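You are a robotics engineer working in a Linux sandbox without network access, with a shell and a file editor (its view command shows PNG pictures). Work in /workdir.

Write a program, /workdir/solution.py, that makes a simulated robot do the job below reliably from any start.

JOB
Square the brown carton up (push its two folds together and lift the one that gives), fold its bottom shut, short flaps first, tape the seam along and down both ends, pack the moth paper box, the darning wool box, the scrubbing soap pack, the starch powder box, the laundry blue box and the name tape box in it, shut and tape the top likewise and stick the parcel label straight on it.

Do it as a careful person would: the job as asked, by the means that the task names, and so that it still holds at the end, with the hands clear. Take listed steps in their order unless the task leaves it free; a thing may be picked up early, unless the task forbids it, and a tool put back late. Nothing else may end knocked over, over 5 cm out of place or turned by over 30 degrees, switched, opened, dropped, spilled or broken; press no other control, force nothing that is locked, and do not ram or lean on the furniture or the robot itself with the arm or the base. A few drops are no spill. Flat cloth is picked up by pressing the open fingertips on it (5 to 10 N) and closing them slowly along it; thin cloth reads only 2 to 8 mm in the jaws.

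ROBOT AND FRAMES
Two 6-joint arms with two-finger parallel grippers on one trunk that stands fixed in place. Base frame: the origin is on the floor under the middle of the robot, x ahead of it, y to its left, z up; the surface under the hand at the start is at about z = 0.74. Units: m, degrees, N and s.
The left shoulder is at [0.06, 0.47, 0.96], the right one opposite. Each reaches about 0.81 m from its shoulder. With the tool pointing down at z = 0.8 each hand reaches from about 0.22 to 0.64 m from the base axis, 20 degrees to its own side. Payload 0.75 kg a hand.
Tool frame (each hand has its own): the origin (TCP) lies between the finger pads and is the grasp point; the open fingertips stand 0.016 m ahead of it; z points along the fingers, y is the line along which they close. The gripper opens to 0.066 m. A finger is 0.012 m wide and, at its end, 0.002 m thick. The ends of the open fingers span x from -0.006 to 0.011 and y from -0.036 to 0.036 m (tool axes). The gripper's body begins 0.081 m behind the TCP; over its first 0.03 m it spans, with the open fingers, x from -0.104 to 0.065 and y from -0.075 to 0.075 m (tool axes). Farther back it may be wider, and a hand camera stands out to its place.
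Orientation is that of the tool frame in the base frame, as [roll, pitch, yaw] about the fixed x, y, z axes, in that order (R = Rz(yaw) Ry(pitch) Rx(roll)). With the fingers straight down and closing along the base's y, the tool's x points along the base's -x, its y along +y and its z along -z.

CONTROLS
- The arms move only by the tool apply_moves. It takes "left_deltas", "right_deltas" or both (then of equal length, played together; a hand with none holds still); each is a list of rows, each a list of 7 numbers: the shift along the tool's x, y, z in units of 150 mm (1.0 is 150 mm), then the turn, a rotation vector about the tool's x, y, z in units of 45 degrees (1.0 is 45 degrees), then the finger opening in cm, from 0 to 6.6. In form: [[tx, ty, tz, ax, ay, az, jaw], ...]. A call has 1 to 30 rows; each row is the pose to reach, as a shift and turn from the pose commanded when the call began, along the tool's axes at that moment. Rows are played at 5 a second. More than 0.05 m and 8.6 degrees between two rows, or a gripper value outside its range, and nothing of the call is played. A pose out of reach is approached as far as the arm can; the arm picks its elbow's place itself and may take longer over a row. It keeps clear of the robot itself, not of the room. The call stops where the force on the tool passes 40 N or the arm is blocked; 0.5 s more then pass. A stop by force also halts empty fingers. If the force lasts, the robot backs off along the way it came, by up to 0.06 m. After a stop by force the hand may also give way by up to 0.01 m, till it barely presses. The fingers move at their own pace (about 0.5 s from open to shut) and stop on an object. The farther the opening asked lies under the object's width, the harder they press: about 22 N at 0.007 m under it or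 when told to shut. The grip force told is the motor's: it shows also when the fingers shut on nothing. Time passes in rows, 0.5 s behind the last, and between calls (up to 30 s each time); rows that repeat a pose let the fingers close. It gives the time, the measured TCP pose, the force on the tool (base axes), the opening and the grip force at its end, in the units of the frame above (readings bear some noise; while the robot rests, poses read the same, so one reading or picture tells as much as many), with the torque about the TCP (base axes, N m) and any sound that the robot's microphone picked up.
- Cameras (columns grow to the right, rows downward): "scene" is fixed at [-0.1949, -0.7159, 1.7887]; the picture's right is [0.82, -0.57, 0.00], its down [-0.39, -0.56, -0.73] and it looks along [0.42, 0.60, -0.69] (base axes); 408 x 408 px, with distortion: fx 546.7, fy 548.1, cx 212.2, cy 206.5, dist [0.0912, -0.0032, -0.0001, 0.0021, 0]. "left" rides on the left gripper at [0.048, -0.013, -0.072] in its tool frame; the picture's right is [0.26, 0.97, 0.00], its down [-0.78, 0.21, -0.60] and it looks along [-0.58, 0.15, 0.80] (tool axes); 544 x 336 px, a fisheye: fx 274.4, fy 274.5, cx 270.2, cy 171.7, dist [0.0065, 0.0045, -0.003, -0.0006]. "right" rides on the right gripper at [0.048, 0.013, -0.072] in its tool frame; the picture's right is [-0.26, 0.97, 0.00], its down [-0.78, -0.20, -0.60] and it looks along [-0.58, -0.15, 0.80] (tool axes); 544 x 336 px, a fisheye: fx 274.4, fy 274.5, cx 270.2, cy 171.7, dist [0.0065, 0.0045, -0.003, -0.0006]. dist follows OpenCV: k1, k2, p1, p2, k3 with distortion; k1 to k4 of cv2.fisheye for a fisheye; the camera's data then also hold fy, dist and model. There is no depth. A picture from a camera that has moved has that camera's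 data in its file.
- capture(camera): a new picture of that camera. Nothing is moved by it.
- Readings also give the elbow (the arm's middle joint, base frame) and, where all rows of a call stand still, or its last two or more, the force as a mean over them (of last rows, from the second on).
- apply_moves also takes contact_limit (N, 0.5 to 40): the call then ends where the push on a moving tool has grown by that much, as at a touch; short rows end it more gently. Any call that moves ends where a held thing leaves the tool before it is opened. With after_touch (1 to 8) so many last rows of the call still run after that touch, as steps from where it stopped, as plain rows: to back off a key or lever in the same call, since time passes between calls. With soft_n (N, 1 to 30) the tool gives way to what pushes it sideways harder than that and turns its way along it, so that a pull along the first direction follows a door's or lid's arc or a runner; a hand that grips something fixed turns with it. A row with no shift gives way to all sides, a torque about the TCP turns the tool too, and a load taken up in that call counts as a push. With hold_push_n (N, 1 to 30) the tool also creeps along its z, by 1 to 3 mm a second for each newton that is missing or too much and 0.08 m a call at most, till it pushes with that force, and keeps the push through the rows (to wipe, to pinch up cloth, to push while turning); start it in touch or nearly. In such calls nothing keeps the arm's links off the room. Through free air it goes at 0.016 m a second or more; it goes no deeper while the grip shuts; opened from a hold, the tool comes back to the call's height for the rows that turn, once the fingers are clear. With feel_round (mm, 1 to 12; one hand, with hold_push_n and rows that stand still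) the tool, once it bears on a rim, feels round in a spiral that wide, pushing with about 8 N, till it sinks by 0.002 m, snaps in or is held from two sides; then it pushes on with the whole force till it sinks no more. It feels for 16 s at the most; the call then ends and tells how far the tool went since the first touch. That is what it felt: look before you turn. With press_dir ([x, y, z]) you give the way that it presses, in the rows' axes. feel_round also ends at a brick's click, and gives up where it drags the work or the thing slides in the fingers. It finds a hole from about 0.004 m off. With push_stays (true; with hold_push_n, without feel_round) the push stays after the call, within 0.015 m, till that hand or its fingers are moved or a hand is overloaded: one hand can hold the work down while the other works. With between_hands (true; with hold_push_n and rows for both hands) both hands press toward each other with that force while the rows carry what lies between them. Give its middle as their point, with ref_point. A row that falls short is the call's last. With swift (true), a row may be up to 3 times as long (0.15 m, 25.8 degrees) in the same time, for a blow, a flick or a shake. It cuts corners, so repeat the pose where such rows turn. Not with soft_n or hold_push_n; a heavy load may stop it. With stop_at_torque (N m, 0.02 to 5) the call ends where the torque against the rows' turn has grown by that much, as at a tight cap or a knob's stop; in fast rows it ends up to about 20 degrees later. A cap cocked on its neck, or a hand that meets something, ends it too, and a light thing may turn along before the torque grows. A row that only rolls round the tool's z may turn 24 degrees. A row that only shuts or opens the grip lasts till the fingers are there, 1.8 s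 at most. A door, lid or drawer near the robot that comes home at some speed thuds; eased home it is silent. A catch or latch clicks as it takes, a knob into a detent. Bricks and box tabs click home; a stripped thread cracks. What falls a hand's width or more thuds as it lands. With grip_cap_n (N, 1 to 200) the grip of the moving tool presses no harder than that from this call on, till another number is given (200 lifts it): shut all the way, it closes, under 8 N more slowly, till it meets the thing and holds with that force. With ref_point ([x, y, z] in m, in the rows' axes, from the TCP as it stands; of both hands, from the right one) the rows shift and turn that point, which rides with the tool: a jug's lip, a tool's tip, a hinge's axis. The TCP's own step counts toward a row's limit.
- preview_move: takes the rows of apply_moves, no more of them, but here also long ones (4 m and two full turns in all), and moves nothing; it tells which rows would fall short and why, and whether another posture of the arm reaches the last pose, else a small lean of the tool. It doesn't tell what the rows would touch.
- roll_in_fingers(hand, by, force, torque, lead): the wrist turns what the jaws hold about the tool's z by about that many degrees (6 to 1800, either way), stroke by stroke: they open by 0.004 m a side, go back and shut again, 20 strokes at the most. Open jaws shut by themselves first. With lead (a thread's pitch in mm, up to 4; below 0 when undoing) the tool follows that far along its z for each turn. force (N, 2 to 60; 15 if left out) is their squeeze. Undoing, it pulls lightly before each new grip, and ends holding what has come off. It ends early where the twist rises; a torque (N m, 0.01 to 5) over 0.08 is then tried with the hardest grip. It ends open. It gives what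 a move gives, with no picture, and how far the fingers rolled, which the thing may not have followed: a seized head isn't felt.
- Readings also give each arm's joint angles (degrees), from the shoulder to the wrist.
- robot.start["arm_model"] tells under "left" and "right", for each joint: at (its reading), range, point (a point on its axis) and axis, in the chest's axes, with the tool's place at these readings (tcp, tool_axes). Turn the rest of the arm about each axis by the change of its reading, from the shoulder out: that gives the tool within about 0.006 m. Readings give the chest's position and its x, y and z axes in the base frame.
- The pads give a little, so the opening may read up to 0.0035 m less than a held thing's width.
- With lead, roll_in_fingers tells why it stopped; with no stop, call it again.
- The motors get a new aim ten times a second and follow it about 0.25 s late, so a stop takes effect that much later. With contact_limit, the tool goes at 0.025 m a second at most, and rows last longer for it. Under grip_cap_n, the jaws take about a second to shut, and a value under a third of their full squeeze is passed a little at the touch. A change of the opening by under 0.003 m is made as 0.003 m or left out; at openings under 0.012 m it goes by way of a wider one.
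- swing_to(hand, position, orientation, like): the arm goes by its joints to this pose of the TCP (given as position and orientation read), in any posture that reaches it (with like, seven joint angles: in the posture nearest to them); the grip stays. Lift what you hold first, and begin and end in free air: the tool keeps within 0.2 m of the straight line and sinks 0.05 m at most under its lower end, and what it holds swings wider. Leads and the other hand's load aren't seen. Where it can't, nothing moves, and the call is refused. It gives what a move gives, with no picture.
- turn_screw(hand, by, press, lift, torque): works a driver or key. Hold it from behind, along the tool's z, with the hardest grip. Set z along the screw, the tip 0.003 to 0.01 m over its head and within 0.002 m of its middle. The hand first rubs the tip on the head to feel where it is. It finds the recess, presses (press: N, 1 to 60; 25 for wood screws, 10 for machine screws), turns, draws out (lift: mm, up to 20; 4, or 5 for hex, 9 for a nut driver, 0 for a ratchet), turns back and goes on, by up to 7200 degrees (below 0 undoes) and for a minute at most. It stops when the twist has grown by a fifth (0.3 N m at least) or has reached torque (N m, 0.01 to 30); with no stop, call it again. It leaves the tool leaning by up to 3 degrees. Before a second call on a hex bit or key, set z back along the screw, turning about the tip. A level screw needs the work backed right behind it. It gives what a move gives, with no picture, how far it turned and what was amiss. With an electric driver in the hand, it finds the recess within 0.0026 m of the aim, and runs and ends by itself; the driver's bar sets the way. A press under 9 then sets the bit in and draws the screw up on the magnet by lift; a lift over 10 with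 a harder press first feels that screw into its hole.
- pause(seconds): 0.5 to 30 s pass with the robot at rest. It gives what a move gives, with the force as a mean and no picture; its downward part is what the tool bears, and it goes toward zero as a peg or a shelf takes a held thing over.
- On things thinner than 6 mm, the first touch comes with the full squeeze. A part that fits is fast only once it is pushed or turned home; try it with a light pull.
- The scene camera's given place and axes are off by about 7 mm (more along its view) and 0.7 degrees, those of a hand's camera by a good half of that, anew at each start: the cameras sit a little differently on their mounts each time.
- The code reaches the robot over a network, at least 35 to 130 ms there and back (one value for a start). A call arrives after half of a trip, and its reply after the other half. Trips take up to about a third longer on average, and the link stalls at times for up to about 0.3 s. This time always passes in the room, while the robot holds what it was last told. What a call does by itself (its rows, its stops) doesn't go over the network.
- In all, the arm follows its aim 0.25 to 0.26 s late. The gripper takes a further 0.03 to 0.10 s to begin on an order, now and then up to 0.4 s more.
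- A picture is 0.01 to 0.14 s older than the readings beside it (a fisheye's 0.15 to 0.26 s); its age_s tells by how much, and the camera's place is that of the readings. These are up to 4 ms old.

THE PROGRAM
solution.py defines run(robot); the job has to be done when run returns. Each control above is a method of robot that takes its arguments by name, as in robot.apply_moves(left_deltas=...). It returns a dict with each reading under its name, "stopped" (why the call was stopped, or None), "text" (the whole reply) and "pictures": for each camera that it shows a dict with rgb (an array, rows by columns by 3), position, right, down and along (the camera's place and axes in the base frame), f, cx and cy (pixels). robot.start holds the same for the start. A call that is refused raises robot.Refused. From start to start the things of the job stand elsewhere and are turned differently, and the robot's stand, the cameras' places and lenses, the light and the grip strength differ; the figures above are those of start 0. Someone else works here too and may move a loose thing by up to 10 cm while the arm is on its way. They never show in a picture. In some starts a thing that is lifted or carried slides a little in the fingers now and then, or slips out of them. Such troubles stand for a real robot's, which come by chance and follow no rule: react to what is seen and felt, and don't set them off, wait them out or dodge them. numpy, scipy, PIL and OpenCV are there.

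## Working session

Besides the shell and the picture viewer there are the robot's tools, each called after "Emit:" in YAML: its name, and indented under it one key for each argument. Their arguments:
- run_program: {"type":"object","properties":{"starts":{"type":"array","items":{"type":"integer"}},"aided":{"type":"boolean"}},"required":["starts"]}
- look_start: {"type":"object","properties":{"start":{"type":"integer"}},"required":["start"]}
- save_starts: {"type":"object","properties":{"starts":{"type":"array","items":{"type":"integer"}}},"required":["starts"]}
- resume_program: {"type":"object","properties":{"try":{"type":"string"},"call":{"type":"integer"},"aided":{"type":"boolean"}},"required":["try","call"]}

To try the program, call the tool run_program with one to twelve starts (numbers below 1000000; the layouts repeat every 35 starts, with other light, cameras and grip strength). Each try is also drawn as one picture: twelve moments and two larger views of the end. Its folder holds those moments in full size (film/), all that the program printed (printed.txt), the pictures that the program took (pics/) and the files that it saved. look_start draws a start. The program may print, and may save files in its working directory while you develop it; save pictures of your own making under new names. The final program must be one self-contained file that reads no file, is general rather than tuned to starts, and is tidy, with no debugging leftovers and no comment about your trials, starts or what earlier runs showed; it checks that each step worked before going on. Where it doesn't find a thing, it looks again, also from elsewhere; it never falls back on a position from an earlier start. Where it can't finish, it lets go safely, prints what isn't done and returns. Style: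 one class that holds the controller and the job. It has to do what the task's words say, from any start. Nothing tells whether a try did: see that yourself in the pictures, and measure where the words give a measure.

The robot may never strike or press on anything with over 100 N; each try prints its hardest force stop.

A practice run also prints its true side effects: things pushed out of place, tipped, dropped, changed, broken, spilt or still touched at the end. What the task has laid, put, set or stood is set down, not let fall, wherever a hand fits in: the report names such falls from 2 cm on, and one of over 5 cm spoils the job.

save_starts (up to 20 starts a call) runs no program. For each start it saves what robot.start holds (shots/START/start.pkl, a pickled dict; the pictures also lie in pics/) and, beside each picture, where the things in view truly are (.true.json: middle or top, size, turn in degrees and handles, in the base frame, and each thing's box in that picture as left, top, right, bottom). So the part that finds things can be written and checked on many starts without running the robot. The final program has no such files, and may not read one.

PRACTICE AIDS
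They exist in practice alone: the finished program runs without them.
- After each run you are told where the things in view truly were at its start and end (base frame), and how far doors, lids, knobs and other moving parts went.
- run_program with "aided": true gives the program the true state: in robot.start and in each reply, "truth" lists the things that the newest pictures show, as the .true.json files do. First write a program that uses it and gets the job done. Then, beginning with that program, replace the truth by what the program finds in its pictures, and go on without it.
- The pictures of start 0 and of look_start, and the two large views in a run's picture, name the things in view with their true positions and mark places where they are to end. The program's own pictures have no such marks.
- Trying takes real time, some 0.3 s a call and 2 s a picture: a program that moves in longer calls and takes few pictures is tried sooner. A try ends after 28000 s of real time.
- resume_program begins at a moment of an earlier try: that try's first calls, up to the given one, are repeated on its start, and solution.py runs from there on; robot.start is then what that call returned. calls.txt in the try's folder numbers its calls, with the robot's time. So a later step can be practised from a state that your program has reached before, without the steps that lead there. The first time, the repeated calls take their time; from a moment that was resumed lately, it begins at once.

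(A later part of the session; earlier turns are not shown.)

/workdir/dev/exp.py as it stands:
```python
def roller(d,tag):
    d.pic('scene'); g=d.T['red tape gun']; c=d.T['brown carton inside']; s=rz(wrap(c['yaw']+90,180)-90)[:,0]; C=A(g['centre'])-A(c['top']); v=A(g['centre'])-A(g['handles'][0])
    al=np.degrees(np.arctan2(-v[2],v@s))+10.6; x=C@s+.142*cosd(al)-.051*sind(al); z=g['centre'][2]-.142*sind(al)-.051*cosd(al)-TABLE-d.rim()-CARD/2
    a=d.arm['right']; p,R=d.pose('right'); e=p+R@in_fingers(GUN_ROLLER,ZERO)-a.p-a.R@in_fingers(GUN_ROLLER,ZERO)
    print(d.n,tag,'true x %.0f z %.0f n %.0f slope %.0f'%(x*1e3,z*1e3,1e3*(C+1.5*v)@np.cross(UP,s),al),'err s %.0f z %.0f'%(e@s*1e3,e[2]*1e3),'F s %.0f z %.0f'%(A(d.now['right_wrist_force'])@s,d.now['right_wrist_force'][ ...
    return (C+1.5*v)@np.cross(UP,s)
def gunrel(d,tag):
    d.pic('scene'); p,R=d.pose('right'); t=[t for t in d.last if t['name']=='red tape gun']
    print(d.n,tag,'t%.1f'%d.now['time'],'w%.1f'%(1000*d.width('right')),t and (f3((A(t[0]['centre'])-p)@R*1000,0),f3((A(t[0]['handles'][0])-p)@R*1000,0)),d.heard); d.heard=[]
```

```bash
cd /workdir && cat src/62_square.py src/64_seal.py
```

```text
    # ------------------------------------------------------------ squaring and turning the carton

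    def at_carton(self, path, hand="left"):
        x, y, yaw = self.carton.pose
        return placed(path, x, y, yaw + 180 * HANDS.index(hand))

    def squaring_yaw(self):
        """The direction in which the flat carton has to lie for both hands to reach its folds."""
        yaw = self.carton.pose[2]
        return yaw if -110 < yaw < -68 else np.clip(yaw, -98, -80)

    def twist_flat(self):
        """Turn the flat carton where it lies, by pushing its folds at opposite corners."""
        (x, y, start), goal = self.carton.pose, self.squaring_yaw()
        heights = np.full(2, TABLE)

        def stage(yaw, gap, up):
            reach = rz(yaw) @ vec(-(LONG + SHORT) / 2 - gap, np.copysign(0.1, start - goal), 0)
            return fold_aims(yaw, vec(x, y, heights[0] + up) + reach, vec(x, y, heights[1] + up) - reach, (-10, -10))

        self.travel(*pair([stage(start, 0.015, 0.1), stage(start, 0.015, 0), stage(goal, 0, 0)]))
        self.move(*stage(start, 0.015, 0.02))
        self.settle(*HANDS)
        for index, hand in enumerate(HANDS):
            self.touch(hand, -0.035 * UP)
            heights[index] = self.point(hand, TIP_EDGE)[2]
        self.move(*stage(start, 0.015, 0.003))
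        self.settle(*HANDS)
        self.move(*pair(stage(yaw, 0, 0.003) for yaw in np.linspace(start, goal, 6)), step=0.006)
        self.move(*pair([stage(goal, 0.012, 0.01), stage(goal, 0.012, 0.1)]))
        self.expect(pose=vec(x, y, goal))

    def left_fold(self):
        x, y, yaw = self.carton.pose
        return vec(x, y, TABLE) - (LONG + SHORT * cosd(self.carton.wall)) / 2 * rz(yaw)[:, 0]

    def squaring_slide(self, yaw):
        """How the carton is slid toward the work place while it is first raised."""
        along = rz(yaw)[:, 0]
        slide = vec(*(self.bench - self.carton.pose)[:2], 0) + SHORT * cosd(self.carton.wall) / 2 * along
        return slide + max(0, 0.08 - slide @ along) * along

    def plant(self):
        """Set the left fingertips on the table below them; gives their place."""
        self.settle(*HANDS)
        self.touch("left", -0.035 * UP)
        place = self.point("left", TIP_EDGE)
        self.go("left", Aim(push=-3 * UP))
        return place

    def span(self):
        return np.linalg.norm(self.point("left", TIP_EDGE) - self.point("right", TIP_EDGE))

    def prise(self, height):
        """Push the folds of the flat carton together and lift the right one, so that it stays a little open."""
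        start, yaw = self.carton.wall, self.carton.pose[2]
        along, far, _ = rz(yaw).T
        fold, fingers = self.left_fold() - 0.03 * far, partial(fold_aims, yaw)

        def rise(angle):
            return SHORT * (along * cosd(angle) + UP * sind(angle))

        left, right = fold - 0.008 * along, fold + (LONG + 0.01) * along + rise(start - 2)
        self.travel(*pair(fingers(left + up * UP, right + up * UP) for up in (0.1, 0.02)))
        self.move(*fingers(left + 0.02 * UP, right + 0.025 * UP))
        left = self.plant()
        if start < 6:
            self.touch("right", -0.05 * UP)
            right[2] = self.point("right", TIP_EDGE)[2] + height
            self.shift("right", 0.008 * UP)
        self.go("right", [fingers(left, right - k * along)[1] for k in (0, 0.005)], step=0.004)
        self.settle("right")
        self.go("right", fingers(left, right - 0.022 * along, push=3 * along)[1], step=0.004)
        right[:2] = self.point("right", TIP_EDGE)[:2]
        self.move(Aim(push=13 * along - 3 * UP), fingers(left, right, push=(22 if start < 12 else 5) * along)[1])
        span, slide = self.span(), ZERO

        def stage(angle, force, leans=(0, 0), share=0.0, up=0.006):
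            tip, offset = right - 0.005 * along + rise(max(angle, start)) - rise(start), share * slide
            return fingers(left + up * UP + offset, tip + offset, leans, force * unit(tip - left))

        def swing(*stages):
            self.move(*pair(stage(*values) for values in stages), step=0.008, swivel=3)

        for leans in ((0, 0), (-10, -10), (8, -10), (8, 8), (-10, 8), (0, 0)) if start < 12 else ():
            swing((start + 12, 22, leans, 0, 0.005))
            if span - self.span() > 0.002:
                break
        swing((24, 12), (35, 7, (0, 0), 0, 0.008))
        if start > 12 or span - self.span() > 0.008:
            slide = self.squaring_slide(yaw)
            swing((55, 4, (8, -8), 0.5, 0.012), (72, 3, (18, -12), 1, 0.012), (88, 3, (25, -12), 1, 0.012))
            self.call("pause", seconds=2)
            swing((70, 2, (18, -12), 1, 0.012), (50, 2, (8, -8), 1, 0.01), (32, 1, (0, -4), 1, 0.008))
            self.expect(pose=self.carton.pose + (*(slide - 0.01 * along)[:2], 0), wall=max(start, 22))
        swing((self.carton.wall - 8, 0, (0, 0), 1))
        self.move(*([Aim(self.arm[hand].p + SIDE[hand] * 0.015 * along + up * UP) for up in (0.005, 0.12)] for hand in HANDS))

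    def overbend(self, seconds):
        """Raise the right fold till the carton leans to the left, and hold it there so that the creases set."""
        start, yaw = self.carton.wall, self.carton.pose[2]
        along, fold = rz(yaw)[:, 0], self.left_fold()

        def fork(angles, force=1.0):
            return placed([fork_aim(angle, force) for angle in angles], *fold[:2], yaw)

        stop = fold_aims(yaw, fold - 0.01 * along, ZERO, (27, 0))[0]
        first = fork([start], 0)[0]
        beside = first._replace(p=first.p + 0.045 * along + 0.003 * UP)
        self.travel([raised(stop, 0.1), stop], [raised(beside, 0.08), beside, *fork([93, 137])])
        self.move(raised(stop, 0.02), beside)
        fold = self.plant()
        if self.go("right", fork(np.linspace(start, 93, 8)), step=0.008):
            raise Failed("the carton does not give")
        self.go("left", [Aim(self.arm["left"].p - back * along + up * UP, push=ZERO) for back, up in ((0.03, 0.02), (0.12, 0.16))])
        if self.now["right_wrist_force"][2] < 3:
            raise Failed("the carton slid away")
        self.go("right", fork(np.linspace(93, 137, 8)), step=0.01)
        self.call("pause", seconds=seconds)
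        self.go("right", fork(range(130, 89, -8), 0.2), step=0.012)
        self.shift("right", 0.03 * along + 0.06 * UP, 5.0, ZERO)
        self.expect(pose=vec(*(fold + (LONG / 2 + CARD) * along)[:2], yaw), wall=90)

    def square(self):
        heights, seconds = itertools.cycle((0.002, 0.004, 0.0, 0.006, 0.001, 0.003)), 6
        for _ in range(9):
            self.see_carton(walls=(2, 20, 45, 70, 90))
            if self.carton.wall > 84:
                return
            if self.carton.wall > 12 and self.left_fold()[1] < self.bench[1] + LONG / 2 + 0.04:
                self.overbend(seconds)
                seconds = min(30, 2 * seconds)
                continue
            self.make_room()
            if self.carton.wall < 6 and self.squaring_yaw() != self.carton.pose[2]:
                self.twist_flat()
            else:
                self.prise(next(heights))
        raise Failed("the carton does not stay square")

    def handle(self, attitude, roll, hold):
        """Squeeze the carton between the hands, turn it to an attitude and set it down at the work place."""
        carton = self.carton
        start, first = carton.pose.copy(), carton.attitude
        start[2] = self.bench[2] + wrap(start[2] - self.bench[2], 180)

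        def stage(share, up=0.0, gap=0.0, force=0.0):
            now = first + share * (attitude - first)
            height = up - carton_plates(now, 90, carton.flaps)[..., 2].min()
            return [placed(squeeze_aim(hand, now, roll, hold, height, gap, force), *(start + share * (self.bench - start)))
                    for hand in HANDS]

        lift = 0.015 if attitude != first else 0.005
        carrying = [stage(share, lift, 0, 13) for share in np.linspace(0, 1, 10)]
        self.travel(*pair([stage(0, 0.08, 0.04), stage(0, 0, 0.02), *carrying]))
        self.move(*stage(0, 0, 0.02))
        self.settle(*HANDS)
        self.move(*pair([stage(0), stage(0, force=13)]), step=0.008)
        self.move(*pair(carrying), step=0.015)
        self.move(*stage(1, force=13), step=0.005)
        self.move(*pair([stage(1), stage(1, 0, 0.03)]), step=0.01)
        self.move(*stage(1, 0.1, 0.05))
        self.expect(pose=self.bench.copy(), attitude=attitude, wall=90)

    def centre_carton(self):
        """See the carton, and bring it back to the work place if it has strayed; gives the views."""
        for _ in range(4):
            views = self.see_carton()
            off, attitude = self.carton.pose - self.bench, self.carton.attitude
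            if np.linalg.norm(off[:2]) < 0.025 and off[0] < 0.018 and abs(wrap(off[2], 180)) < 8:
                return views
            if abs(wrap(off[2], 180)) > 45:
                self.swivel(LONG, 0.06, wrap(self.carton.pose[2], 180))
            else:
                self.handle(attitude, *((90, ZERO) if attitude == INVERTED else (-90, 0.028 * Y)))
        raise Failed("the carton does not stay at the work place")

    def turn_to(self, goal):
        """Tip the carton over, in quarter turns about its length, till it has this attitude."""
        possible = ()
        for _ in range(7):
            self.see_carton((55,), possible)
            now = self.carton.attitude
            if now == goal:
                return
            if goal == INVERTED and self.carton.wall < 84:
                self.square()
            possible = now, now + np.clip(goal - now, -90, 90)
            self.attempt(self.handle, possible[1], *((-90, vec(0, 0.03, 0.05)) if possible[1] == UPRIGHT else (90, 0.05 * UP)))
        raise Failed("the carton does not turn over")

    def swivel(self, span, lever, start):
        """Turn the carton where it stands, between two fingertips on walls `span` apart, till these face the hands."""
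        def stage(azimuth, gap=0.0, up=0.0):
            distance = span / 2 + 0.0055 + gap + 0.008 * cosd(azimuth)
            return placed(couple_aims(azimuth, distance, lever, self.rim() - 0.03 + up), *self.carton.pose[:2], 0)

        path = [stage(start, 0.02, 0.06), stage(start, 0.02), *map(stage, np.linspace(start, 92, 10)),
                stage(92, 0.02), stage(92, 0.03, 0.06)]
        self.travel(*pair(path))
        self.move(*path[1])
        self.settle(*HANDS)
        self.move(*pair(path[2:-2]), step=0.012)
        self.move(*pair(path[-2:]))
        self.expect(pose=vec(*self.carton.pose[:2], self.bench[2] if span == LONG else 0))

    def spin(self):
        """Turn the carton end for end."""
        self.swivel(SHORT, 0.09, wrap(self.carton.pose[2] + 90, 180))
        self.swivel(LONG, 0.06, 0)

    # ------------------------------------------------------------ flaps and tape

    def rim(self):
        """The height above the table of the long flaps' creases at the end that is up."""
        return HEIGHT + (FLAP if self.carton.attitude == INVERTED else CARD / 2)

    def upper_flaps(self):
        return self.carton.flaps[int(self.carton.attitude == UPRIGHT)]

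    def flap(self, hand, long):
        """Which of the flaps that are up a hand works on."""
        left = hand == "left"
        return 2 * (left != (self.carton.attitude == UPRIGHT)) if long else 1 + 2 * left

    def bend(self, long, ways, goals, seconds):
        """Bend a flap with each hand that has a goal, hold it so that the crease sets, and let it spring back."""
        flaps = self.upper_flaps()
        ways = {hand: self.at_carton(ways(flaps[self.flap(hand, long)], goal), hand) for hand, goal in goals.items()}
        self.travel(**{hand: there for hand, (there, _) in ways.items()})
        stopped = self.move(**{hand: there[1] for hand, (there, _) in ways.items()})
        self.settle(*ways)
        if stopped or self.move(**{hand: there[2:] for hand, (there, _) in ways.items()}, step=0.012):
            raise Failed("a flap does not give")
        self.call("pause", seconds=seconds)
        self.move(**{hand: back for hand, (_, back) in ways.items()}, step=0.015)
        for hand, goal in goals.items():
            flaps[self.flap(hand, long)] = 0.635 * (goal - 6) if goal > 0 else 0.47 * goal
        self.expect()

    def flare(self):
        """Bend the long flaps outward, so that the hand fits in between them."""
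        def at(angle, force=0.0, gap=0.0):
            return long_flap_aim(self.rim(), angle, -1, force, gap)

        def ways(start, goal):
            return ([raised(at(start, gap=0.015), 0.06), at(start, gap=0.015),
                     *(at(angle, 6 * (angle != start)) for angle in np.linspace(start, goal, 7))],
                    [*map(at, np.linspace(goal + 10, -10, 6)), raised(at(-10), 0.06)])

        self.bend(True, ways, dict.fromkeys(HANDS, -56), 1)

    def fold_short_flaps(self):
        """In the packed carton the flaps go only as far down as the items let them."""
        def at(angle, radius=0.06, force=0.0):
            return short_flap_aim(self.rim() - CARD, angle, radius, force)

        def ways(start, goal):
            return ([raised(at(start - 25, 0.07), 0.06), at(start - 25, 0.07),
                     *(at(angle, force=4.5 * (angle > start)) for angle in np.linspace(start, goal, 11))],
                    [*map(at, np.linspace(goal - 15, 0.5 * goal, 5)), at(20, 0.13)])

        self.bend(False, ways, dict(zip(HANDS, (142, 104) if self.carton.attitude == UPRIGHT else (148, 148))), 22)

    def fold_long_flaps(self, hands=HANDS):
        def at(angle, force=0.0, gap=0.0):
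            return long_flap_aim(self.rim(), angle, 1, force, gap, -52 - self.carton.pose[2])

        def ways(start, goal):
            return ([raised(at(start, gap=0.018), 0.06), at(start, gap=0.018),
                     *(at(angle, 6 * (angle > start)) for angle in np.linspace(start, goal, 11))],
                    [*map(at, range(80, 29, -10)), raised(at(30), 0.06)])

        self.bend(True, ways, dict.fromkeys(hands, 90), 12)
        self.upper_flaps()[SHORT_FLAPS] = 88

    def fold_over(self):
        """The right hand holds its short flap down, and the left one folds a long flap over it."""
        start = self.upper_flaps()[self.flap("right", False)]
        path = [holding_aim(self.rim() - CARD, angle, 4 * (angle > start)) for angle in (start - 25, start, 80, 96)]
        path = self.at_carton([raised(path[0], 0.06), *path], "right")
        self.travel(right=path)
        self.go("right", path[1])
        self.settle("right")
        self.go("right", path[2:], step=0.008)
        self.fold_long_flaps(["left"])
        self.go("right", [Aim(path[-1].p - 0.09 * path[-1].R[:, 2], push=ZERO), raised(path[0], 0.03)])

    def pin(self):
        """Press both long flaps shut with the left hand's open fingers, near the left end."""
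        def at(up, force=0.0):
            return aim(vec(-0.07, 0, self.rim() + CARD / 2 + up), leaning(45), TIP, 6.6, -force * UP)

        self.travel(left=self.at_carton([at(0.085), at(0)]))
        self.settle("left")
        self.go("left", self.at_carton([at(0), at(0, 22)]), step=0.008)
        self.upper_flaps()[LONG_FLAPS] = 90
        self.expect()

    def tape_end(self):
        """Roll tape up the right end and along the seam to past its middle, and cut it by lifting the gun."""
        seat, across = ZERO, 0

        def at(x, z, slope=105, push=ZERO):
            return self.at_carton(roller_aim(vec(x, across, self.rim() + CARD / 2 + z), slope, seat, push))

        def over():
            return [at(0.135, 0.002), at(0.135, 0.028, 100), at(0.107, 0.028, 95), at(0.107, 0.016, 95),
                    *(at(x, 0.008, slope, -7 * UP) for x, slope in ((0.107, 95), (0.045, 95), (-0.022, 98)))]

        self.gun_place = self.plan_gun_place()
        self.take_gun()
        self.travel(right=[at(0.17, 0.06), at(0.15, -0.032), at(0.09, -0.032), *over()])
        seat = self.see_seat()
        if seat[1] > 0.03:
            raise Failed("the tape gun has slid in the fingers")
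        self.pin()
        for across, depth in ((0.001, 0.042), (0.009, 0.05), (-0.009, 0.05), (0.02, 0.055), (0.001, 0.06)):
            self.go("right", at(0.155, -0.032))
            self.settle("right")
            self.heard = []
            self.go("right", [at(0.135 - depth, -0.032), at(0.135 - depth, 0.002)], step=0.005)  # the gun gives in the fingers
            if "rip" in " ".join(self.heard):
                break
            self.go("right", at(0.155, 0.002))
        else:
            raise Failed("the tape does not take")
        self.go("right", over(), step=0.006)
        self.go("right", at(-0.02, 0.17, 110), step=0.012)
        self.go("right", at(0.2, 0.17, 110))
        self.shift("left", 0.1 * UP, push=ZERO)
        self.put_gun()

    def taped(self, hand):
        """Whether tape shows down the end of the carton on this hand's side and along that half of the seam."""
        top, pose = self.rim() + CARD / 2, self.carton.pose + (0, 0, 180 * (hand == "left"))
        wall = [(LONG / 2 + CARD, 0, top - down) for down in np.linspace(0.01, 0.035, 6)]
        seam = [(x, 0, top) for x in np.linspace(-0.005, 0.11, 16)]
        covered = [np.zeros((2, len(line)), bool) for line in (wall, seam)]
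        for turned in (10, 35) if self.upper_flaps()[LONG_FLAPS].min() > 75 else ():
            view = self.look(hand, set_down([vec(0.08, 0, top)], *pose)[0], 0.3, (45, 55), (SIDE[hand] * turned,))
            for line, found in zip((wall, seam), covered):
                saturation, seen = shows(view, "saturation", set_down([np.add(line, y * Y) for y in (-0.009, 0.009, -0.055, 0.055)], *pose))
                if seen[2:].any():
                    found |= seen[:2] & (saturation[:2] > np.median(saturation[2:][seen[2:]]) + 0.1)
            if min(found.mean() for found in covered) > 0.85:
                return True
        return False

    def tape(self):
        """Tape the seam with two strips that overlap in its middle, each from one end of the carton."""
        for _ in range(12):
            self.stow_gun()
            self.fold_flaps()
            if not self.taped("right"):
                self.attempt(self.tape_end)
            elif not self.taped("left"):
                self.spin()
            else:
                self.upper_flaps()[:] = 90
                return
        raise Failed("the tape is not all there")

    def spread_flaps(self):
        """Leave the carton at the work place with its long flaps leaning outward; gives the last views."""
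        for _ in range(4):
            views = self.centre_carton()
            if self.upper_flaps()[LONG_FLAPS].max() < -12:
                return views
            self.flare()
        raise Failed("the long flaps do not stay apart")

    def fold_flaps(self):
        """Fold the flaps that are up, the short ones first."""
        for _ in range(7):
            self.centre_carton()
            short, long = self.upper_flaps()[SHORT_FLAPS], self.upper_flaps()[LONG_FLAPS]
            if short.min() < 40:
                self.flare() if long.max() > -12 else self.fold_short_flaps()
            elif long.min() > 35:
                return
            elif self.carton.attitude == UPRIGHT and long.max() < 35:
                self.fold_over()
            else:
                self.fold_long_flaps()
        raise Failed("the flaps do not stay folded")
```

```bash
cd /workdir && cat src/66_pack.py src/90_run.py; cat dev/tail.py dev/cal.py; sed -n 1,70p src/10_arm.py
```

```text
    # ------------------------------------------------------------ packing

    def contains(self, views, name):
        """Whether an item's colour shows inside the open carton."""
        inside = set_down([resting(cuboid((LONG - 0.02, SHORT - 0.02, 0.04)))], *self.carton.pose)
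        opening = set_down([cuboid((LONG, SHORT, 0.001), HEIGHT * UP)], *self.carton.pose)
        return sum(np.count_nonzero(patches(view, ITEMS[name][0]).cells & (beyond(view, inside, view.rays) < 0)
                                    & (beyond(view, opening, view.rays) < 0)) for view in views) > 20

    def put_in(self, name):
        if not self.ready(name):
            self.make_room()
        easy, hand, grip = self.packing_choice(name, self.blocks[name])
        if easy < 0:
            raise Failed(f"the {name} is out of reach")
        self.take_item(name, hand, grip)
        block, (along, across, below) = self.blocks[name], SLOTS[name] * vec(-SIDE[hand], -SIDE[hand], 1)
        height, flip = block.top - TABLE, rz(heading(grip.R[:, 2]))

        def at(x, share, z, tilt):
            turned = rx(np.copysign(tilt, across)) @ flip
            return self.at_carton(Aim(vec(x, share * across, z) + turned @ (grip.p - UP * height / 2), turned @ grip.R), hand)

        z = 2 * CARD + below + block.size[1] / 2 * sind(20) + height / 2 * cosd(20)
        path = [at(0.4 * along - 0.07, 0, 0.24, 0), at(0.4 * along - 0.02, 0.25, 0.225, 5), at(0.6 * along, 0.6, 0.16, 15),
                at(along, 1, z + 0.04 + 0.03 * (not below), 20), at(along, 1, z + 0.012, 20), at(along, 1, z, 20)]
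        self.travel(**{hand: path})
        self.check_hold(hand)
        self.go(hand, path[1:5], step=0.015)
        self.lower(hand, path[5])
        self.release(hand, 100 * block.size[1] + 0.9)
        self.go(hand, path[3::-1], step=0.015)

    def pack(self):
        """Put the items in, one after the other, and see each lie inside."""
        self.spread_flaps()
        for name in [name for name in ITEMS if name in self.blocks]:
            for _ in range(7):
                signs = self.attempt(self.put_in, name), self.contains(self.spread_flaps(), name)
                if all(signs) or any(signs) and not self.spot(name):
                    break
            else:
                raise Failed(f"the {name} is not in the carton")
            del self.blocks[name]
            self.stranded.discard(name)

    # ------------------------------------------------------------ the label

    def label_place(self):
        """Where the label belongs: along the seam on the near flap, its gripped end to the right."""
        x, y, yaw = self.carton.pose
        return vec(*(rz(yaw) @ vec(0.04, -0.042, 0))[:2] + (x, y), yaw + 180)

    def plan_label(self):
        """The plainest pinch that both takes the label off the feeder and lays it on the carton."""
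        below = self.blocks["carton"]._replace(top=TABLE + SHUT_HEIGHT - 0.012)
        pinches = itertools.product((0, 15, -15, 30, -30, 45, -45), (20, 30, 40, 50), (1, -1))
        pinches = sorted(pinches, key=lambda pinch: abs(pinch[0]) / 1.5 + pinch[1])
        for least, (skew, pitch, roll) in itertools.product((0.5, 0), pinches):
            if (merit("right", placed(label_way_off(skew, pitch, roll), *self.blocks[LABEL].pose), self.obstacles(LABEL, "feeder")) > least
                    and merit("right", placed(label_way_down(skew, roll), *self.label_place()), [below, *self.obstacles("carton")]) > least):
                return skew, pitch, roll
        raise Failed("the label is out of reach")

    def take_label(self):
        self.withdraw("left")
        self.seek(LABEL)
        skew, pitch, roll = self.plan_label()
        before, pinch, *away = path = placed(label_way_off(skew, pitch, roll), *self.blocks[LABEL].pose)
        self.travel(right=[raised(before, 0.06), *path])
        self.go("right", before)
        self.settle("right")
        self.go("right", pinch, step=0.006)
        self.settle("right")
        self.grip("right", 0, 6, grip_cap_n=200)
        self.hold("right", points=vec(*itertools.product((-0.04, 0.04), (-0.03 * roll,), (0.12,))))
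        self.go("right", away[0]._replace(jaw=0), step=0.005)
        self.go("right", away[1]._replace(jaw=0), step=0.01)
        return label_way_down(skew, roll)

    def see_label(self, held):
        """How far the label, held above its place or lying on it, is off that place: x and y in its axes, and its turn."""
        x, y, yaw = self.label_place()
        view = self.look("left", vec(x, y, TABLE + SHUT_HEIGHT + 0.06 * held), 0.28, (20, 35))
        grip = vec(0.057 - 0.102 * cosd(36), 0, SHUT_HEIGHT + 0.102 * sind(36) + 0.04) if held else vec(-0.045, 0, SHUT_HEIGHT)

        def shape(off):
            sheet = cuboid((*LABEL_SIZE, 0.0005), 0.045 * X) @ ry(off[3]).T + grip
            return set_down([sheet @ rz(off[2]).T + (*off[:2], 0)], x, y, yaw)

        score, off = fit([view], "white", shape, [vec(0, 0, turned, 36 * held) for turned in (0, -20, 20)],
                         vec(0.015, 0.015, 12, 8 if held else 0.5))
        return off[:3] if score > 0.65 else None

    def dab(self, *places):
        """Press the label on with the left hand's open fingertips, at these places along it; they stay on the last."""
        def at(x, up, force=0.0):
            return placed(aim(vec(x, 0, SHUT_HEIGHT + up), rz(180) @ leaning(30), TIP, 4.2, -force * UP), *self.label_place())

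        if not self.arm["left"].push.any():
            self.travel(left=[at(places[0], 0.05)])
        for x in places:
            self.shift("left", 0.015 * UP, push=ZERO)
            self.go("left", at(x, 0.015))
            self.settle("left")
            self.go("left", [at(x, 0.002), at(x, -0.002, 7)], step=0.005)

    def lay_label(self):
        path, (x, y, yaw) = self.take_label(), self.label_place()
        self.travel(right=placed(path, x, y, yaw))
        self.settle("right")
        off = self.see_label(held=True)
        if off is not None:
            (x, y, _), yaw = vec(x, y, 0) - rz(yaw - off[2]) @ vec(*off[:2], 0), yaw - off[2]
        path = placed(path, x, y, yaw)
        self.go("right", path[0])
        self.settle("right")
        self.go("right", path[1:], step=0.006)
        self.dab(0.04, 0.003)
        self.release("right", 0.8)
        back = -unit(path[-1].R[:, 2] * (1, 1, 0))
        self.shift("right", 0.03 * back, step=0.005)
        self.shift("right", 0.08 * back + 0.06 * UP)

    def stick_label(self):
        self.see_carton()
        if self.see_label(held=False) is None:
            self.lay_label()
        self.dab(-0.022, -0.045)
        self.shift("left", 0.08 * UP, push=ZERO)
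        self.see_carton()
        off = self.see_label(held=False)
        if off is None:
            raise Failed("the label is not on the carton")
        if abs(off[2]) > 5:
            print("The label is not straight.")

    # ------------------------------------------------------------ the job

    def return_gun(self):
        """Put the gun back where it was found; the parcel makes way if it has to."""
        if self.gun_home.gap(self.blocks["carton"]) < 0.04:
            self.bench = self.bench + (0, 0.08, 0)
            self.centre_carton()
        self.gun_place = self.gun_home
        self.stow_gun()

    def run(self):
        steps = [("find the things", self.survey), ("make room", self.make_room), ("square the carton", self.square),
                 ("turn it bottom up", self.turn_to, INVERTED), ("fold the bottom", self.fold_flaps), ("tape the bottom", self.tape),
                 ("make room", self.make_room), ("turn it upright", self.turn_to, UPRIGHT), ("pack it", self.pack),
                 ("fold the top", self.fold_flaps), ("tape the top", self.tape), ("stick the label on", self.stick_label),
                 ("put the tape gun back", self.return_gun)]
        try:
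            while steps:
                self.insist(*steps[0][1:])
                steps.pop(0)
        except (Failed, self.robot.Refused) as trouble:
            print(f"Stopped: {trouble}. Not done: {', '.join(step[0] for step in steps)}.")
        self.finish()

    def finish(self):
        """Let go of everything and take the hands away."""
        for step in (self.let_go, lambda: self.withdraw("left"), lambda: self.withdraw("right")):
            try:
                step()
            except (Failed, self.robot.Refused) as trouble:
                print(f"While clearing the hands: {trouble}.")


def run(robot):
    Packer(robot).run()


# ======================================================================= practice only
import pickle, json, os, builtins, traceback
A=np.array
def print(*a,**k):
    if os.path.exists('.link'):
        with open('log.txt','a') as f: builtins.print(*a,file=f)
    else: builtins.print(*a,**k)
def f3(v,n=3): return '['+' '.join(f'{x:.{n}f}' for x in v)+']'
def conv(x,out):
    if out and isinstance(x,(Block,Aim)): return ('@'+type(x).__name__,*x)
    if not out and type(x) is tuple and x and isinstance(x[0],str) and x[0][0]=='@': return globals()[x[0][1:]](*x[1:])
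    if callable(x): return None
    if type(x) is dict: return {k:conv(v,out) for k,v in x.items()}
    if type(x) is list: return [conv(v,out) for v in x]
    if type(x) is SimpleNamespace: return SimpleNamespace(**conv(vars(x),out))
    return x
class Dev(Packer):
    def __init__(s,robot,state=None):
        s.n=0; s.T={}; s.last=[]; s.loud=True; Packer.__init__(s,robot); s.note(robot.start)
        if state:
            st=conv(pickle.load(open('/workdir/runs/'+state+'.state','rb')),False); s.loud=True
            for h in HANDS: vars(s.arm[h]).update(vars(st['arm'][h]))
            vars(s.carton).update(vars(st.pop('carton'))); st.pop('arm'); s.__dict__.update(st)
            s.gun_place=s.gun_place or s.blocks.get(GUN)
            if 'B' in st: s.blocks={k:Block(*b) for k,b in st['B'].items()}
    def note(s,r):
        for t in r.get('truth') or []: s.T[t['name']]=t
    def call(s,name,**kw):
        r=Packer.call(s,name,**kw); s.n+=1; s.note(r); s.reply=r
        if name=='apply_moves':
            x=[l for l in r['text'].split('\n') if not l.startswith(('time','left_','right_','chest','left joints allow','right joints allow','stops so far'))]
            if x and 'as much as was asked' not in x[0]: print('  >>',s.n,' | '.join(x)[:150])
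        return r
    def play(s,tracks,**kw):
        for h,t in tracks.items():
            if not t: return None
            Q=A([s.arm[h].q]+[x[0] for x in t]); w=[]
            if min(margin(q) for q in Q)<1.5: w.append('LIMIT '+f3(min(Q,key=margin),0))
            if np.abs(np.diff(Q,axis=0)).max()>25: w.append('JUMP')
            if max(stretch(h,*forward(h,q)) for q in Q)>REACH-1e-4: w.append('REACH')
            if w: print('  !!',s.n,h,*w)
        q0={h:nearest(h,s.arm[h].q,*s.pose(h)) for h in tracks}; st=Packer.play(s,tracks,**kw)
        with open('data.pkl','ab') as f:
            for h in tracks: a=s.arm[h]; pickle.dump(dict(n=s.n,h=h,st=st,rows=len(tracks[h]),q=a.q,way=a.way,trim=a.trim,push=a.push,q0=q0[h],qm=nearest(h,a.q,*s.pose(h)),qc=nearest(h,a.q,*a.command),F=s.now[h+'_wrist_force']),f)
        if s.film and s.n>=s.film: s.snap('f')
        return st
    film=0
    def save(s,name):
        pickle.dump(conv({k:v for k,v in s.__dict__.items() if k not in('robot','now','reply')},True),open(name+'.state','wb')); print('CHECKPOINT',name,'call',s.n)
    def show(s,tag='',hands=HANDS):
        for h in ([hands] if isinstance(hands,str) else hands):
            p,R=s.pose(h); a=s.arm[h]
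            print(f"{s.n} {tag} {h[0].upper()} p{f3(p)} e{f3((p-a.p)*1000,0)} r{f3(rotvec(R@a.R.T),0)} F{f3(s.now[h+'_wrist_force'],0)} w{s.width(h)*1000:.1f} q{f3(a.q[3:],0)}")
    def capture(s,h):
        v=Packer.capture(s,h); s.last=s.reply.get('truth') or []; cv2.imwrite(f'v{s.n:04d}{h[0]}.png',s.reply['pictures'][h]['rgb'][:,:,::-1])
        pickle.dump(dict(hand=h,q=v.q,pic={k:x for k,x in s.reply['pictures'][h].items() if k!='rgb'},fault=s.arm[h].fault,truth=s.last,way=s.arm[h].way,load=s.arm[h].load,w=s.width(h),tag=getattr(s,'tag','')),open(f'v{s.n:04d}{h[0]}.pkl','wb')); v.n=s.n
        return v
    def pic(s,cam,name=None):
        r=s.call('capture',camera=cam); p=r['pictures'][cam]
        if name: s.keep(p,name,r.get('truth'))
        s.last=r.get('truth') or []
        return p
    def keep(s,p,name,truth=None):
        cv2.imwrite(f'{name}.png',p['rgb'][:,:,::-1]); json.dump({k:(v.tolist() if hasattr(v,'tolist') else v) for k,v in p.items() if k!='rgb'}|{'truth':truth,'read':{k:v for k,v in s.now.items() if k.startswith(('left_','right_'))}},open(name+'.json','w'))
    def tell(s,tag=''):
        o=[]
        for t in s.last:
            n=t['name']
            if n=='brown carton': o.append(f"C{f3(t['centre'])} yaw{t['yaw']} tilt{t['tilt']}")
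            elif n.startswith('brown carton') and 'now' in t and (abs(t['now'])>3 or 'wall' in n): o.append(''.join(w[:2] for w in n.split()[2:4])+f"={t['now']:.0f}")
            elif n=='brown carton inside': o.append('in'+f3(t['top'])+f" y{t['yaw']:.0f}")
            elif n=='red tape gun' and t['centre'][2]>0.772: o.append(f"G{f3(t['centre'])} yaw{t['yaw']} tilt{t['tilt']} h{t.get('handles')}")
        print('   T',tag,' '.join(sorted(o)))
    def wall(s):
        a=[180-t['now'] if 'back' in t['name'] else t['now'] for t in s.last if t['name'].endswith('wall') and 'now' in t]
        return a[0] if a else -1
    def snap(s,name,cams=('scene',)):
        seen={}
        for c in cams: s.pic(c,f'{s.n:03d}_{name}_{c[0]}'); seen.update({t['name']:t for t in s.last})
        s.last=list(seen.values()); s.tell(name)
    def accept(s,name,block):
        ok=Packer.accept(s,name,block); t=s.T.get('red '+name if name==GUN else name)
        if block is None: print('  see',s.n,name[:8],'NONE')
        elif t: print('  see',s.n,name[:8],'ok' if ok else 'REJ',f3(block.centre[:2]),'%.0f'%block.yaw,'err',f3((block.centre[:2]-t['centre'][:2])*1000,0),'%.0f'%wrap(block.yaw-t['yaw'],90),'' if name not in ITEMS or block.size[1]>.04 else 'ON SIDE')
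        else: print('  see',s.n,name[:8],'ok' if ok else 'REJ',f3(block.centre[:2]),'%.0f'%block.yaw)
        return ok
    def see_carton(s,*a,**k):
        V=Packer.see_carton(s,*a,**k); c=s.carton
        print('  carton',s.n,f3(c.pose[:2]),'%.0f'%c.pose[2],'wall %.0f'%c.wall,f3(s.upper_flaps(),0),'views',len(V)); s.tell()
        return V
    def steps(s,text):
        for st in text.split(','):
            st=st.strip(); s.insist(getattr(s,st.split("(")[0]),*(eval("("+st.split("(")[1].replace(";",",").replace(")",",)")) if "(" in st else ()))
    def insist(s,step,*a,**k):
        print(f"--- {step.__name__} call {s.n} t={s.now['time']:.0f}"); r=Packer.insist(s,step,*a,**dict(k,tries=s.TRIES))
        if step!=s.let_go and not any(x.put_back for x in s.arm.values()): s.save(f"c{s.n}")
        return r
    TRIES=3
    def travel(s,*a,**k):
        if s.n>s.LIMIT: raise KeyboardInterrupt
        return Packer.travel(s,*a,**k)
    LIMIT=1500
    def put_in(s,name):
        print('  put_in',name,s.n); Packer.put_in(s,name); s.save(f"c{s.n}")
    def contains(s,views,name):
        r=Packer.contains(s,views,name); t=s.T.get(name)
        print('  contains',name[:8],r,t and (f3(t['centre']),t['yaw'],t.get('tilt')))
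        s.tried=getattr(s,'tried',())+(name,); return r
    def taped(s,h):
        r=Packer.taped(s,h); print('  taped',s.n,h,r); return r
    def see_seat(s):
        r=Packer.see_seat(s); print('  seat',s.n,f3(r)); return r
    def seek_gun(s):
        r=Packer.seek_gun(s); t=s.T.get('red tape gun')
        if r: print('  handle',s.n,f3(r[0]+.064*r[1]),'%.0f'%heading(r[1]),t and (t.get('handles'),t['yaw'],t['tilt']))
        return r
    def tape_end(s):
        print('  tape_end',s.n); s.save(f"c{s.n}"); Packer.tape_end(s)
    def see_label(s,held):
        r=Packer.see_label(s,held); print('  label',s.n,held,r is not None and f3(r)); return r

def run(robot):
    try: trial(robot)
    except BaseException as e: print('CRASH','\n'.join(l for l in traceback.format_exc().split('\n') if '~~' not in l and '^^' not in l)[-900:])
"""redo the calibration fit offline on the first views of a run"""
exec(open('/workdir/dev/off.py').read())
def cal(run,first=0,show=True):
    views=loadviews(run)[first:first+16]; flat=resting(carton_plates(LYING,2,np.zeros((2,4))))
    for v in views: place(v,np.zeros(12))
    middle,size,angle=cv2.minAreaRect(np.float32(largest(chart(views,"carton")>0.5)[:,:2])); yaw=wrap(angle+90*(size[0]>size[1]),180)-90
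    def shape(x):
        for view in views: place(view,x[3:].reshape(2,12)[HANDS.index(view.hand)])
        return set_down(flat,*x[:3])
    _,x=fit(views,"carton",shape,[vec(*middle,yaw,*np.zeros(24))],vec(0.03,0.03,10,*FAULT_SPREAD,*FAULT_SPREAD))
    ag=[agreement([v],"carton",shape(x)) for v in views]; print(run,first,f3(x[:3]),f3(ag,2)); print('   ',f3(x[3:9],1),f3(x[15:21],1))
    return views,shape(x),ag
if __name__=='__main__':
    ims=[]
    for run in sys.argv[1:]:
        V,S,ag=cal(run); ims+=[draw(V[i],S,'carton','%.2f'%ag[i]) for i in np.argsort(ag)[:3]]
    tile(ims,3)


# ---------------------------------------------------------------- arm model

SIDE = {"left": -1, "right": 1}
SHOULDER = {hand: vec(0.06, -0.47 * side, 0.96) for hand, side in SIDE.items()}
UPPER_ARM, FOREARM, WRIST_TO_TCP, ELBOW_OFFSET = 0.3059, 0.3, 0.2, 11.31
REACH = 0.601
JOINT_MIN, JOINT_MAX = vec(-175, -104, 2, -175, -105, -175), vec(175, 70, 178, 175, 126, 175)
JOINT_STIFFNESS = vec(86, 290, 300, 45, 93, 20)
JOINT_FRICTION, FRICTION_PER_SAG = vec(0.28, 0.21, 0.57, 0.19, 0.2, 0.41), vec(0, 0.45, 0, 1, 0, 0)
SLACK = vec(1.5, 1.8, 1.45, 0.4, 0.2, 0.5)  # share of the friction that a small reversal has to overcome


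def links(hand, q):
    """TCP, tool axes, elbow, wrist and the six joint axes."""
    side = SIDE[hand]
    waist = rz(side * q[0])
    elbow = SHOULDER[hand] + waist @ ry(q[1] + ELBOW_OFFSET)[:, 2] * UPPER_ARM
    forearm = waist @ ry(q[1] + q[2])
    wrist = elbow + forearm[:, 2] * FOREARM
    rolled = forearm @ rz(side * q[3])
    R = rolled @ ry(q[4]) @ rz(side * q[5])
    hinges = np.array([side * UP, waist[:, 1], waist[:, 1], side * forearm[:, 2], rolled[:, 1], side * R[:, 2]])
    return wrist + R[:, 2] * WRIST_TO_TCP, R, elbow, wrist, hinges


def forward(hand, q):
    return links(hand, q)[:2]


def stretch(hand, p, R):
    """Distance from the shoulder to the wrist."""
    return np.linalg.norm(p - R[:, 2] * WRIST_TO_TCP - SHOULDER[hand])


def postures(hand, p, R):
    """Both wrist postures for a pose; a pose out of reach is drawn in."""
    side = SIDE[hand]
    w = p - R[:, 2] * WRIST_TO_TCP - SHOULDER[hand]
    d = np.clip(np.linalg.norm(w), 0.06, REACH)
    waist, dip = heading(w), np.degrees(np.arctan2(np.hypot(w[0], w[1]), w[2]))
    upper = np.degrees(np.arccos((UPPER_ARM ** 2 + d * d - FOREARM ** 2) / (2 * UPPER_ARM * d)))
    lower = np.degrees(np.arccos((FOREARM ** 2 + d * d - UPPER_ARM ** 2) / (2 * FOREARM * d)))
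    shoulder = dip - upper - ELBOW_OFFSET
    M = (rz(waist) @ ry(dip + lower)).T @ R
    bend = np.degrees(np.arccos(np.clip(M[2, 2], -1, 1)))
    roll, twist = heading(M[:, 2]), np.degrees(np.arctan2(M[2, 1], -M[2, 0]))
    return [vec(side * waist, shoulder, dip + lower - shoulder, side * wrap(roll + flip), sign * bend,
                side * wrap(twist + flip)) for sign, flip in ((1, 0), (-1, 180))]


def nearest(hand, q, p, R):
    """The joint angles for a pose that follow on from q."""
    return min((q + wrap(other - q) for other in postures(hand, p, R)), key=lambda other: np.abs(other - q).sum())


def margin(q):
    return min((q - JOINT_MIN).min(), (JOINT_MAX - q).min())


def ease(hand, start, path):
    """How well the arm follows a path from these joint angles: 1 is with ease, below 0 it cannot."""
    q, least = start, 1.0
    for a, b in zip([path[0], *path], path):
        spin = rotvec(a.R.T @ b.R)
        count = 1 + int(max(np.linalg.norm(b.p - a.p) / 0.04, np.linalg.norm(spin) / 12))
        for t in np.arange(1, count + 1) / count:
            p, R = a.p + t * (b.p - a.p), a.R @ from_rotvec(t * spin)
            q = nearest(hand, q, p, R)
```

```bash
cd /workdir && cat dev/off.py; ls runs | tail -40; for s in 0 1 3 5 13 16 22 28; do echo == $s; grep -E "^(---|Mishap|Stopped|CRASH)" runs/099_start$s/log.txt | head -8; ls runs/099_start$s/v0*.png | head -60 | xargs -n1 basename | tr '\n' ' ' | cut -c1-700; echo; done
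```

```text
"""offline access to the program's pieces"""
import glob,json,pickle,sys
exec(''.join(open(f).read() for f in sorted(glob.glob('/workdir/src/*.py'))+['/workdir/dev/tail.py','/workdir/dev/exp.py']))
def start(n): return pickle.load(open(f'/workdir/shots/{n}/start.pkl','rb'))
def things(n):
    T={}
    for c in ('scene','left','right'):
        for t in json.load(open(f'/workdir/shots/{n}/pics/000_{c}.true.json'))['things']: T[t['name']]=t
    return T
def tile(ims,cols,path='/workdir/tmp/m.png'):
    h=max(i.shape[0] for i in ims); w=max(i.shape[1] for i in ims); out=np.zeros((h*-(-len(ims)//cols),w*cols,3),np.uint8)
    for k,i in enumerate(ims): out[k//cols*h:k//cols*h+i.shape[0],k%cols*w:k%cols*w+i.shape[1]]=i
    cv2.imwrite(path,out[:,:,::-1])
def loadviews(run):
    out=[]
    for f in sorted(glob.glob(f'/workdir/runs/{run}/v????[lr].pkl')):
        d=pickle.load(open(f,'rb')); rgb=cv2.imread(f[:-4]+'.png')[:,:,::-1].copy(); v=place(view_of(d['hand'],d['q'],d['pic']|{'rgb':rgb}),d['fault']); v.rgb=rgb; v.d=d; v.n=int(f[-9:-5]); v.truth={t['name']:t for t in d['truth']}; out.append(v)
    return out
def draw(v,solids,colour=None,label=''):
    im=v.rgb.copy(); yy,xx=np.indices(im.shape[:2])
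    if colour:
        for p in project(v,v.origin+patches(v,colour).border@v.axes.T).round().astype(int): im[min(p[1],335),min(p[0],543)]=(255,0,255)
    if len(solids):
        m=(beyond(v,solids,rays(v,np.stack([xx,yy],-1)))<0).reshape(im.shape[:2]); im[m&~shrunk(m,3)]=(0,255,255)
    cv2.putText(im,f'{v.n} {label}',(5,330),0,0.5,(255,255,0),1); return im

def topview(V,res=0.003,z=TABLE):
    X,Y=np.meshgrid(np.arange(0.98,0.1,-res),np.arange(0.85,-0.85,-res),indexing='ij'); P=np.stack([X,Y,np.full_like(X,z)],-1); st=[]
    for v in V:
        px=project(v,P).astype(np.float32); im=cv2.remap(v.rgb,px[...,0],px[...,1],cv2.INTER_LINEAR).astype(np.float32); im[~shows(v,'table',P)[1]]=np.nan; st.append(im)
    import warnings; warnings.simplefilter('ignore'); return np.nan_to_num(np.nanmedian(st,0)).astype(np.uint8)
072_start5
073_start5
074_start5
075_start5
076_start5
077_start5
078_start5
079_start5
080_start5
081_start5
082_start16
082_start2
082_start22
082_start5
083_start22
084_start22
085_start22
086_start22
087_start22
088_start22
089_start22
090_start22
091_start22
092_start22
093_start22
094_start5
095_start5
096_start5
097_start5
098_start5
099_start0
099_start1
099_start13
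099_start16
099_start22
099_start28
099_start3
099_start5
100_start16
101_start16
== 0
--- survey call 0 t=0
--- make_room call 85 t=218
--- square call 121 t=298
Mishap: the carton does not stay square.
--- let_go call 365 t=792
--- turn_to call 534 t=1128
--- fold_flaps call 556 t=1190
--- tape call 611 t=1353
v0002l.png v0004r.png v0007l.png v0009l.png v0011l.png v0014l.png v0016l.png v0018l.png v0021l.png v0025r.png v0027r.png v0029r.png v0031r.png v0034r.png v0036r.png v0039r.png v0041l.png v0043r.png v0046l.png v0048l.png v0050l.png v0052l.png v0054l.png v0057l.png v0059l.png v0063r.png v0065r.png v0067r.png v0069r.png v0072r.png v0074r.png v0077r.png v0079r.png v0081r.png v0083l.png v0085l.png v0087r.png v0090r.png v0107r.png v0110l.png v0123l.png v0125r.png v0140l.png v0142r.png v0168l.png v0170r.png v0172r.png v0175r.png v0192r.png v0206l.png v0208r.png v0233l.png v0235r.png v0237l.png v0239r.png v0253l.png v0255r.png v0277l.png v0279r.png v0281r.png 

== 1
--- survey call 0 t=0
Mishap: the flat carton was not found.
--- let_go call 120 t=331
--- make_room call 170 t=467
--- square call 225 t=586
--- turn_to call 273 t=688
--- fold_flaps call 295 t=758
--- tape call 337 t=881
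v0002l.png v0004r.png v0007l.png v0010l.png v0012l.png v0014l.png v0016l.png v0019l.png v0021l.png v0024r.png v0026r.png v0029r.png v0031r.png v0034r.png v0037r.png v0040r.png v0042l.png v0044r.png v0048l.png v0050l.png v0053l.png v0055l.png v0057l.png v0060l.png v0063l.png v0066r.png v0069r.png v0071r.png v0074r.png v0076r.png v0078r.png v0081r.png v0083l.png v0085r.png v0089l.png v0092l.png v0094l.png v0096l.png v0099l.png v0101l.png v0104l.png v0107r.png v0109r.png v0111r.png v0113r.png v0115r.png v0117r.png v0120r.png v0123l.png v0125r.png v0129l.png v0132l.png v0134l.png v0136l.png v0139l.png v0141l.png v0144l.png v0147r.png v0150r.png v0152r.png 

== 3
--- survey call 0 t=0
Mishap: the flat carton was not found.
--- let_go call 121 t=332
--- make_room call 169 t=461
--- square call 222 t=568
--- turn_to call 272 t=674
--- fold_flaps call 294 t=746
--- tape call 340 t=877
v0002l.png v0004r.png v0008l.png v0010l.png v0013l.png v0015l.png v0017l.png v0019l.png v0022l.png v0025r.png v0028r.png v0030r.png v0032r.png v0034r.png v0036r.png v0039r.png v0041l.png v0043r.png v0046l.png v0049l.png v0051l.png v0053l.png v0056l.png v0059l.png v0062l.png v0065r.png v0067r.png v0069r.png v0072r.png v0074r.png v0077r.png v0080r.png v0082l.png v0084r.png v0088l.png v0090l.png v0092l.png v0095l.png v0097l.png v0100l.png v0103l.png v0106r.png v0109r.png v0111r.png v0113r.png v0116r.png v0118r.png v0121r.png v0124l.png v0126r.png v0130l.png v0132l.png v0134l.png v0137l.png v0139l.png v0142l.png v0145l.png v0148r.png v0150r.png v0152r.png 

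== 5
--- survey call 0 t=0
--- make_room call 46 t=116
--- square call 84 t=214
--- turn_to call 133 t=321
--- fold_flaps call 155 t=384
--- tape call 211 t=549
--- make_room call 487 t=1137
--- turn_to call 487 t=1137
v0002l.png v0004r.png v0007l.png v0009l.png v0011l.png v0014l.png v0016l.png v0018l.png v0021l.png v0024r.png v0026r.png v0029r.png v0031r.png v0033r.png v0035r.png v0038r.png v0040r.png v0042r.png v0044l.png v0046l.png v0048r.png v0051r.png v0065r.png v0068l.png v0086l.png v0088r.png v0112l.png v0114r.png v0131l.png v0133r.png v0135l.png v0137r.png v0152l.png v0155r.png v0157l.png v0159r.png v0170l.png v0172r.png v0184l.png v0186r.png v0196l.png v0198r.png v0209l.png v0211r.png v0213r.png v0215l.png v0217r.png v0220r.png v0232l.png v0256r.png v0258l.png v0260r.png v0262r.png v0264r.png v0267r.png v0279l.png v0301r.png v0303l.png v0305r.png v0307r.png 

== 13
--- survey call 0 t=0
Mishap: the flat carton was not found.
--- let_go call 121 t=318
--- make_room call 172 t=451
Mishap: the name tape box slipped out.
--- let_go call 222 t=572
--- square call 251 t=617
--- turn_to call 309 t=753
v0002l.png v0004r.png v0008l.png v0010l.png v0012l.png v0015l.png v0017l.png v0020l.png v0023l.png v0026r.png v0028r.png v0031r.png v0033r.png v0036r.png v0038r.png v0041r.png v0043l.png v0045r.png v0048l.png v0050l.png v0052l.png v0054l.png v0057l.png v0059l.png v0061l.png v0066r.png v0068r.png v0071r.png v0073r.png v0075r.png v0078r.png v0081r.png v0083l.png v0085r.png v0088l.png v0090l.png v0092l.png v0094l.png v0097l.png v0099l.png v0101l.png v0106r.png v0108r.png v0111r.png v0113r.png v0116r.png v0118r.png v0121r.png v0124l.png v0126r.png v0130l.png v0132l.png v0135l.png v0137l.png v0139l.png v0141l.png v0144l.png v0149r.png v0151r.png v0154r.png 

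== 16
--- survey call 0 t=0
--- make_room call 47 t=119
--- square call 85 t=218
--- turn_to call 134 t=325
--- fold_flaps call 157 t=390
--- tape call 217 t=566
Mishap: the tape does not take.
--- let_go call 270 t=666
v0002l.png v0004r.png v0007l.png v0009l.png v0011l.png v0014l.png v0016l.png v0019l.png v0022l.png v0025r.png v0028r.png v0030r.png v0032r.png v0034r.png v0037r.png v0039r.png v0041r.png v0043r.png v0045l.png v0047l.png v0049r.png v0052r.png v0070r.png v0073l.png v0087l.png v0089r.png v0113l.png v0115r.png v0132l.png v0134r.png v0136l.png v0138r.png v0153l.png v0157r.png v0159l.png v0161r.png v0172l.png v0174r.png v0186l.png v0188r.png v0198l.png v0200r.png v0202l.png v0204r.png v0215l.png v0217r.png v0219r.png v0221l.png v0223r.png v0226r.png v0239l.png v0281r.png v0283l.png v0285r.png v0298l.png v0300r.png v0303r.png v0315l.png v0357r.png v0359l.png 

== 22
--- survey call 0 t=0
--- make_room call 89 t=223
--- square call 157 t=356
--- turn_to call 206 t=461
--- fold_flaps call 227 t=523
--- tape call 268 t=648
--- make_room call 539 t=1208
--- turn_to call 539 t=1208
v0002l.png v0004r.png v0007l.png v0010l.png v0012l.png v0014l.png v0017l.png v0020l.png v0023l.png v0026r.png v0028r.png v0031r.png v0033r.png v0035r.png v0038r.png v0041r.png v0043l.png v0045r.png v0048l.png v0051l.png v0053l.png v0055l.png v0058l.png v0061l.png v0064l.png v0067r.png v0069r.png v0072r.png v0074r.png v0076r.png v0078r.png v0081r.png v0083r.png v0085r.png v0087l.png v0089l.png v0091r.png v0094r.png v0110r.png v0113l.png v0129l.png v0130l.png v0140l.png v0142l.png v0159l.png v0161r.png v0185l.png v0187r.png v0204l.png v0206r.png v0208l.png v0210r.png v0224l.png v0227r.png v0229l.png v0231r.png v0241l.png v0243r.png v0253l.png v0255r.png 

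== 28
--- survey call 0 t=0
--- make_room call 49 t=130
Mishap: the scrubbing soap pack has moved.
--- let_go call 91 t=226
--- square call 122 t=275
--- turn_to call 190 t=408
--- fold_flaps call 212 t=470
--- tape call 254 t=595
v0002l.png v0004r.png v0008l.png v0010l.png v0012l.png v0015l.png v0017l.png v0020l.png v0023l.png v0026r.png v0028r.png v0030r.png v0033r.png v0035r.png v0038r.png v0041r.png v0043r.png v0045r.png v0047l.png v0049l.png v0051r.png v0054r.png v0071r.png v0074l.png v0091l.png v0094l.png v0107l.png v0124l.png v0126r.png v0140l.png v0142r.png v0169l.png v0171r.png v0188l.png v0190r.png v0192l.png v0194r.png v0209l.png v0212r.png v0214l.png v0216r.png v0227l.png v0229r.png v0239l.png v0241r.png v0252l.png v0254r.png v0256r.png v0258l.png v0260r.png v0263r.png v0275l.png v0297r.png v0299l.png v0301r.png v0303r.png v0305l.png v0307l.png v0323r.png v0325l.png 
```

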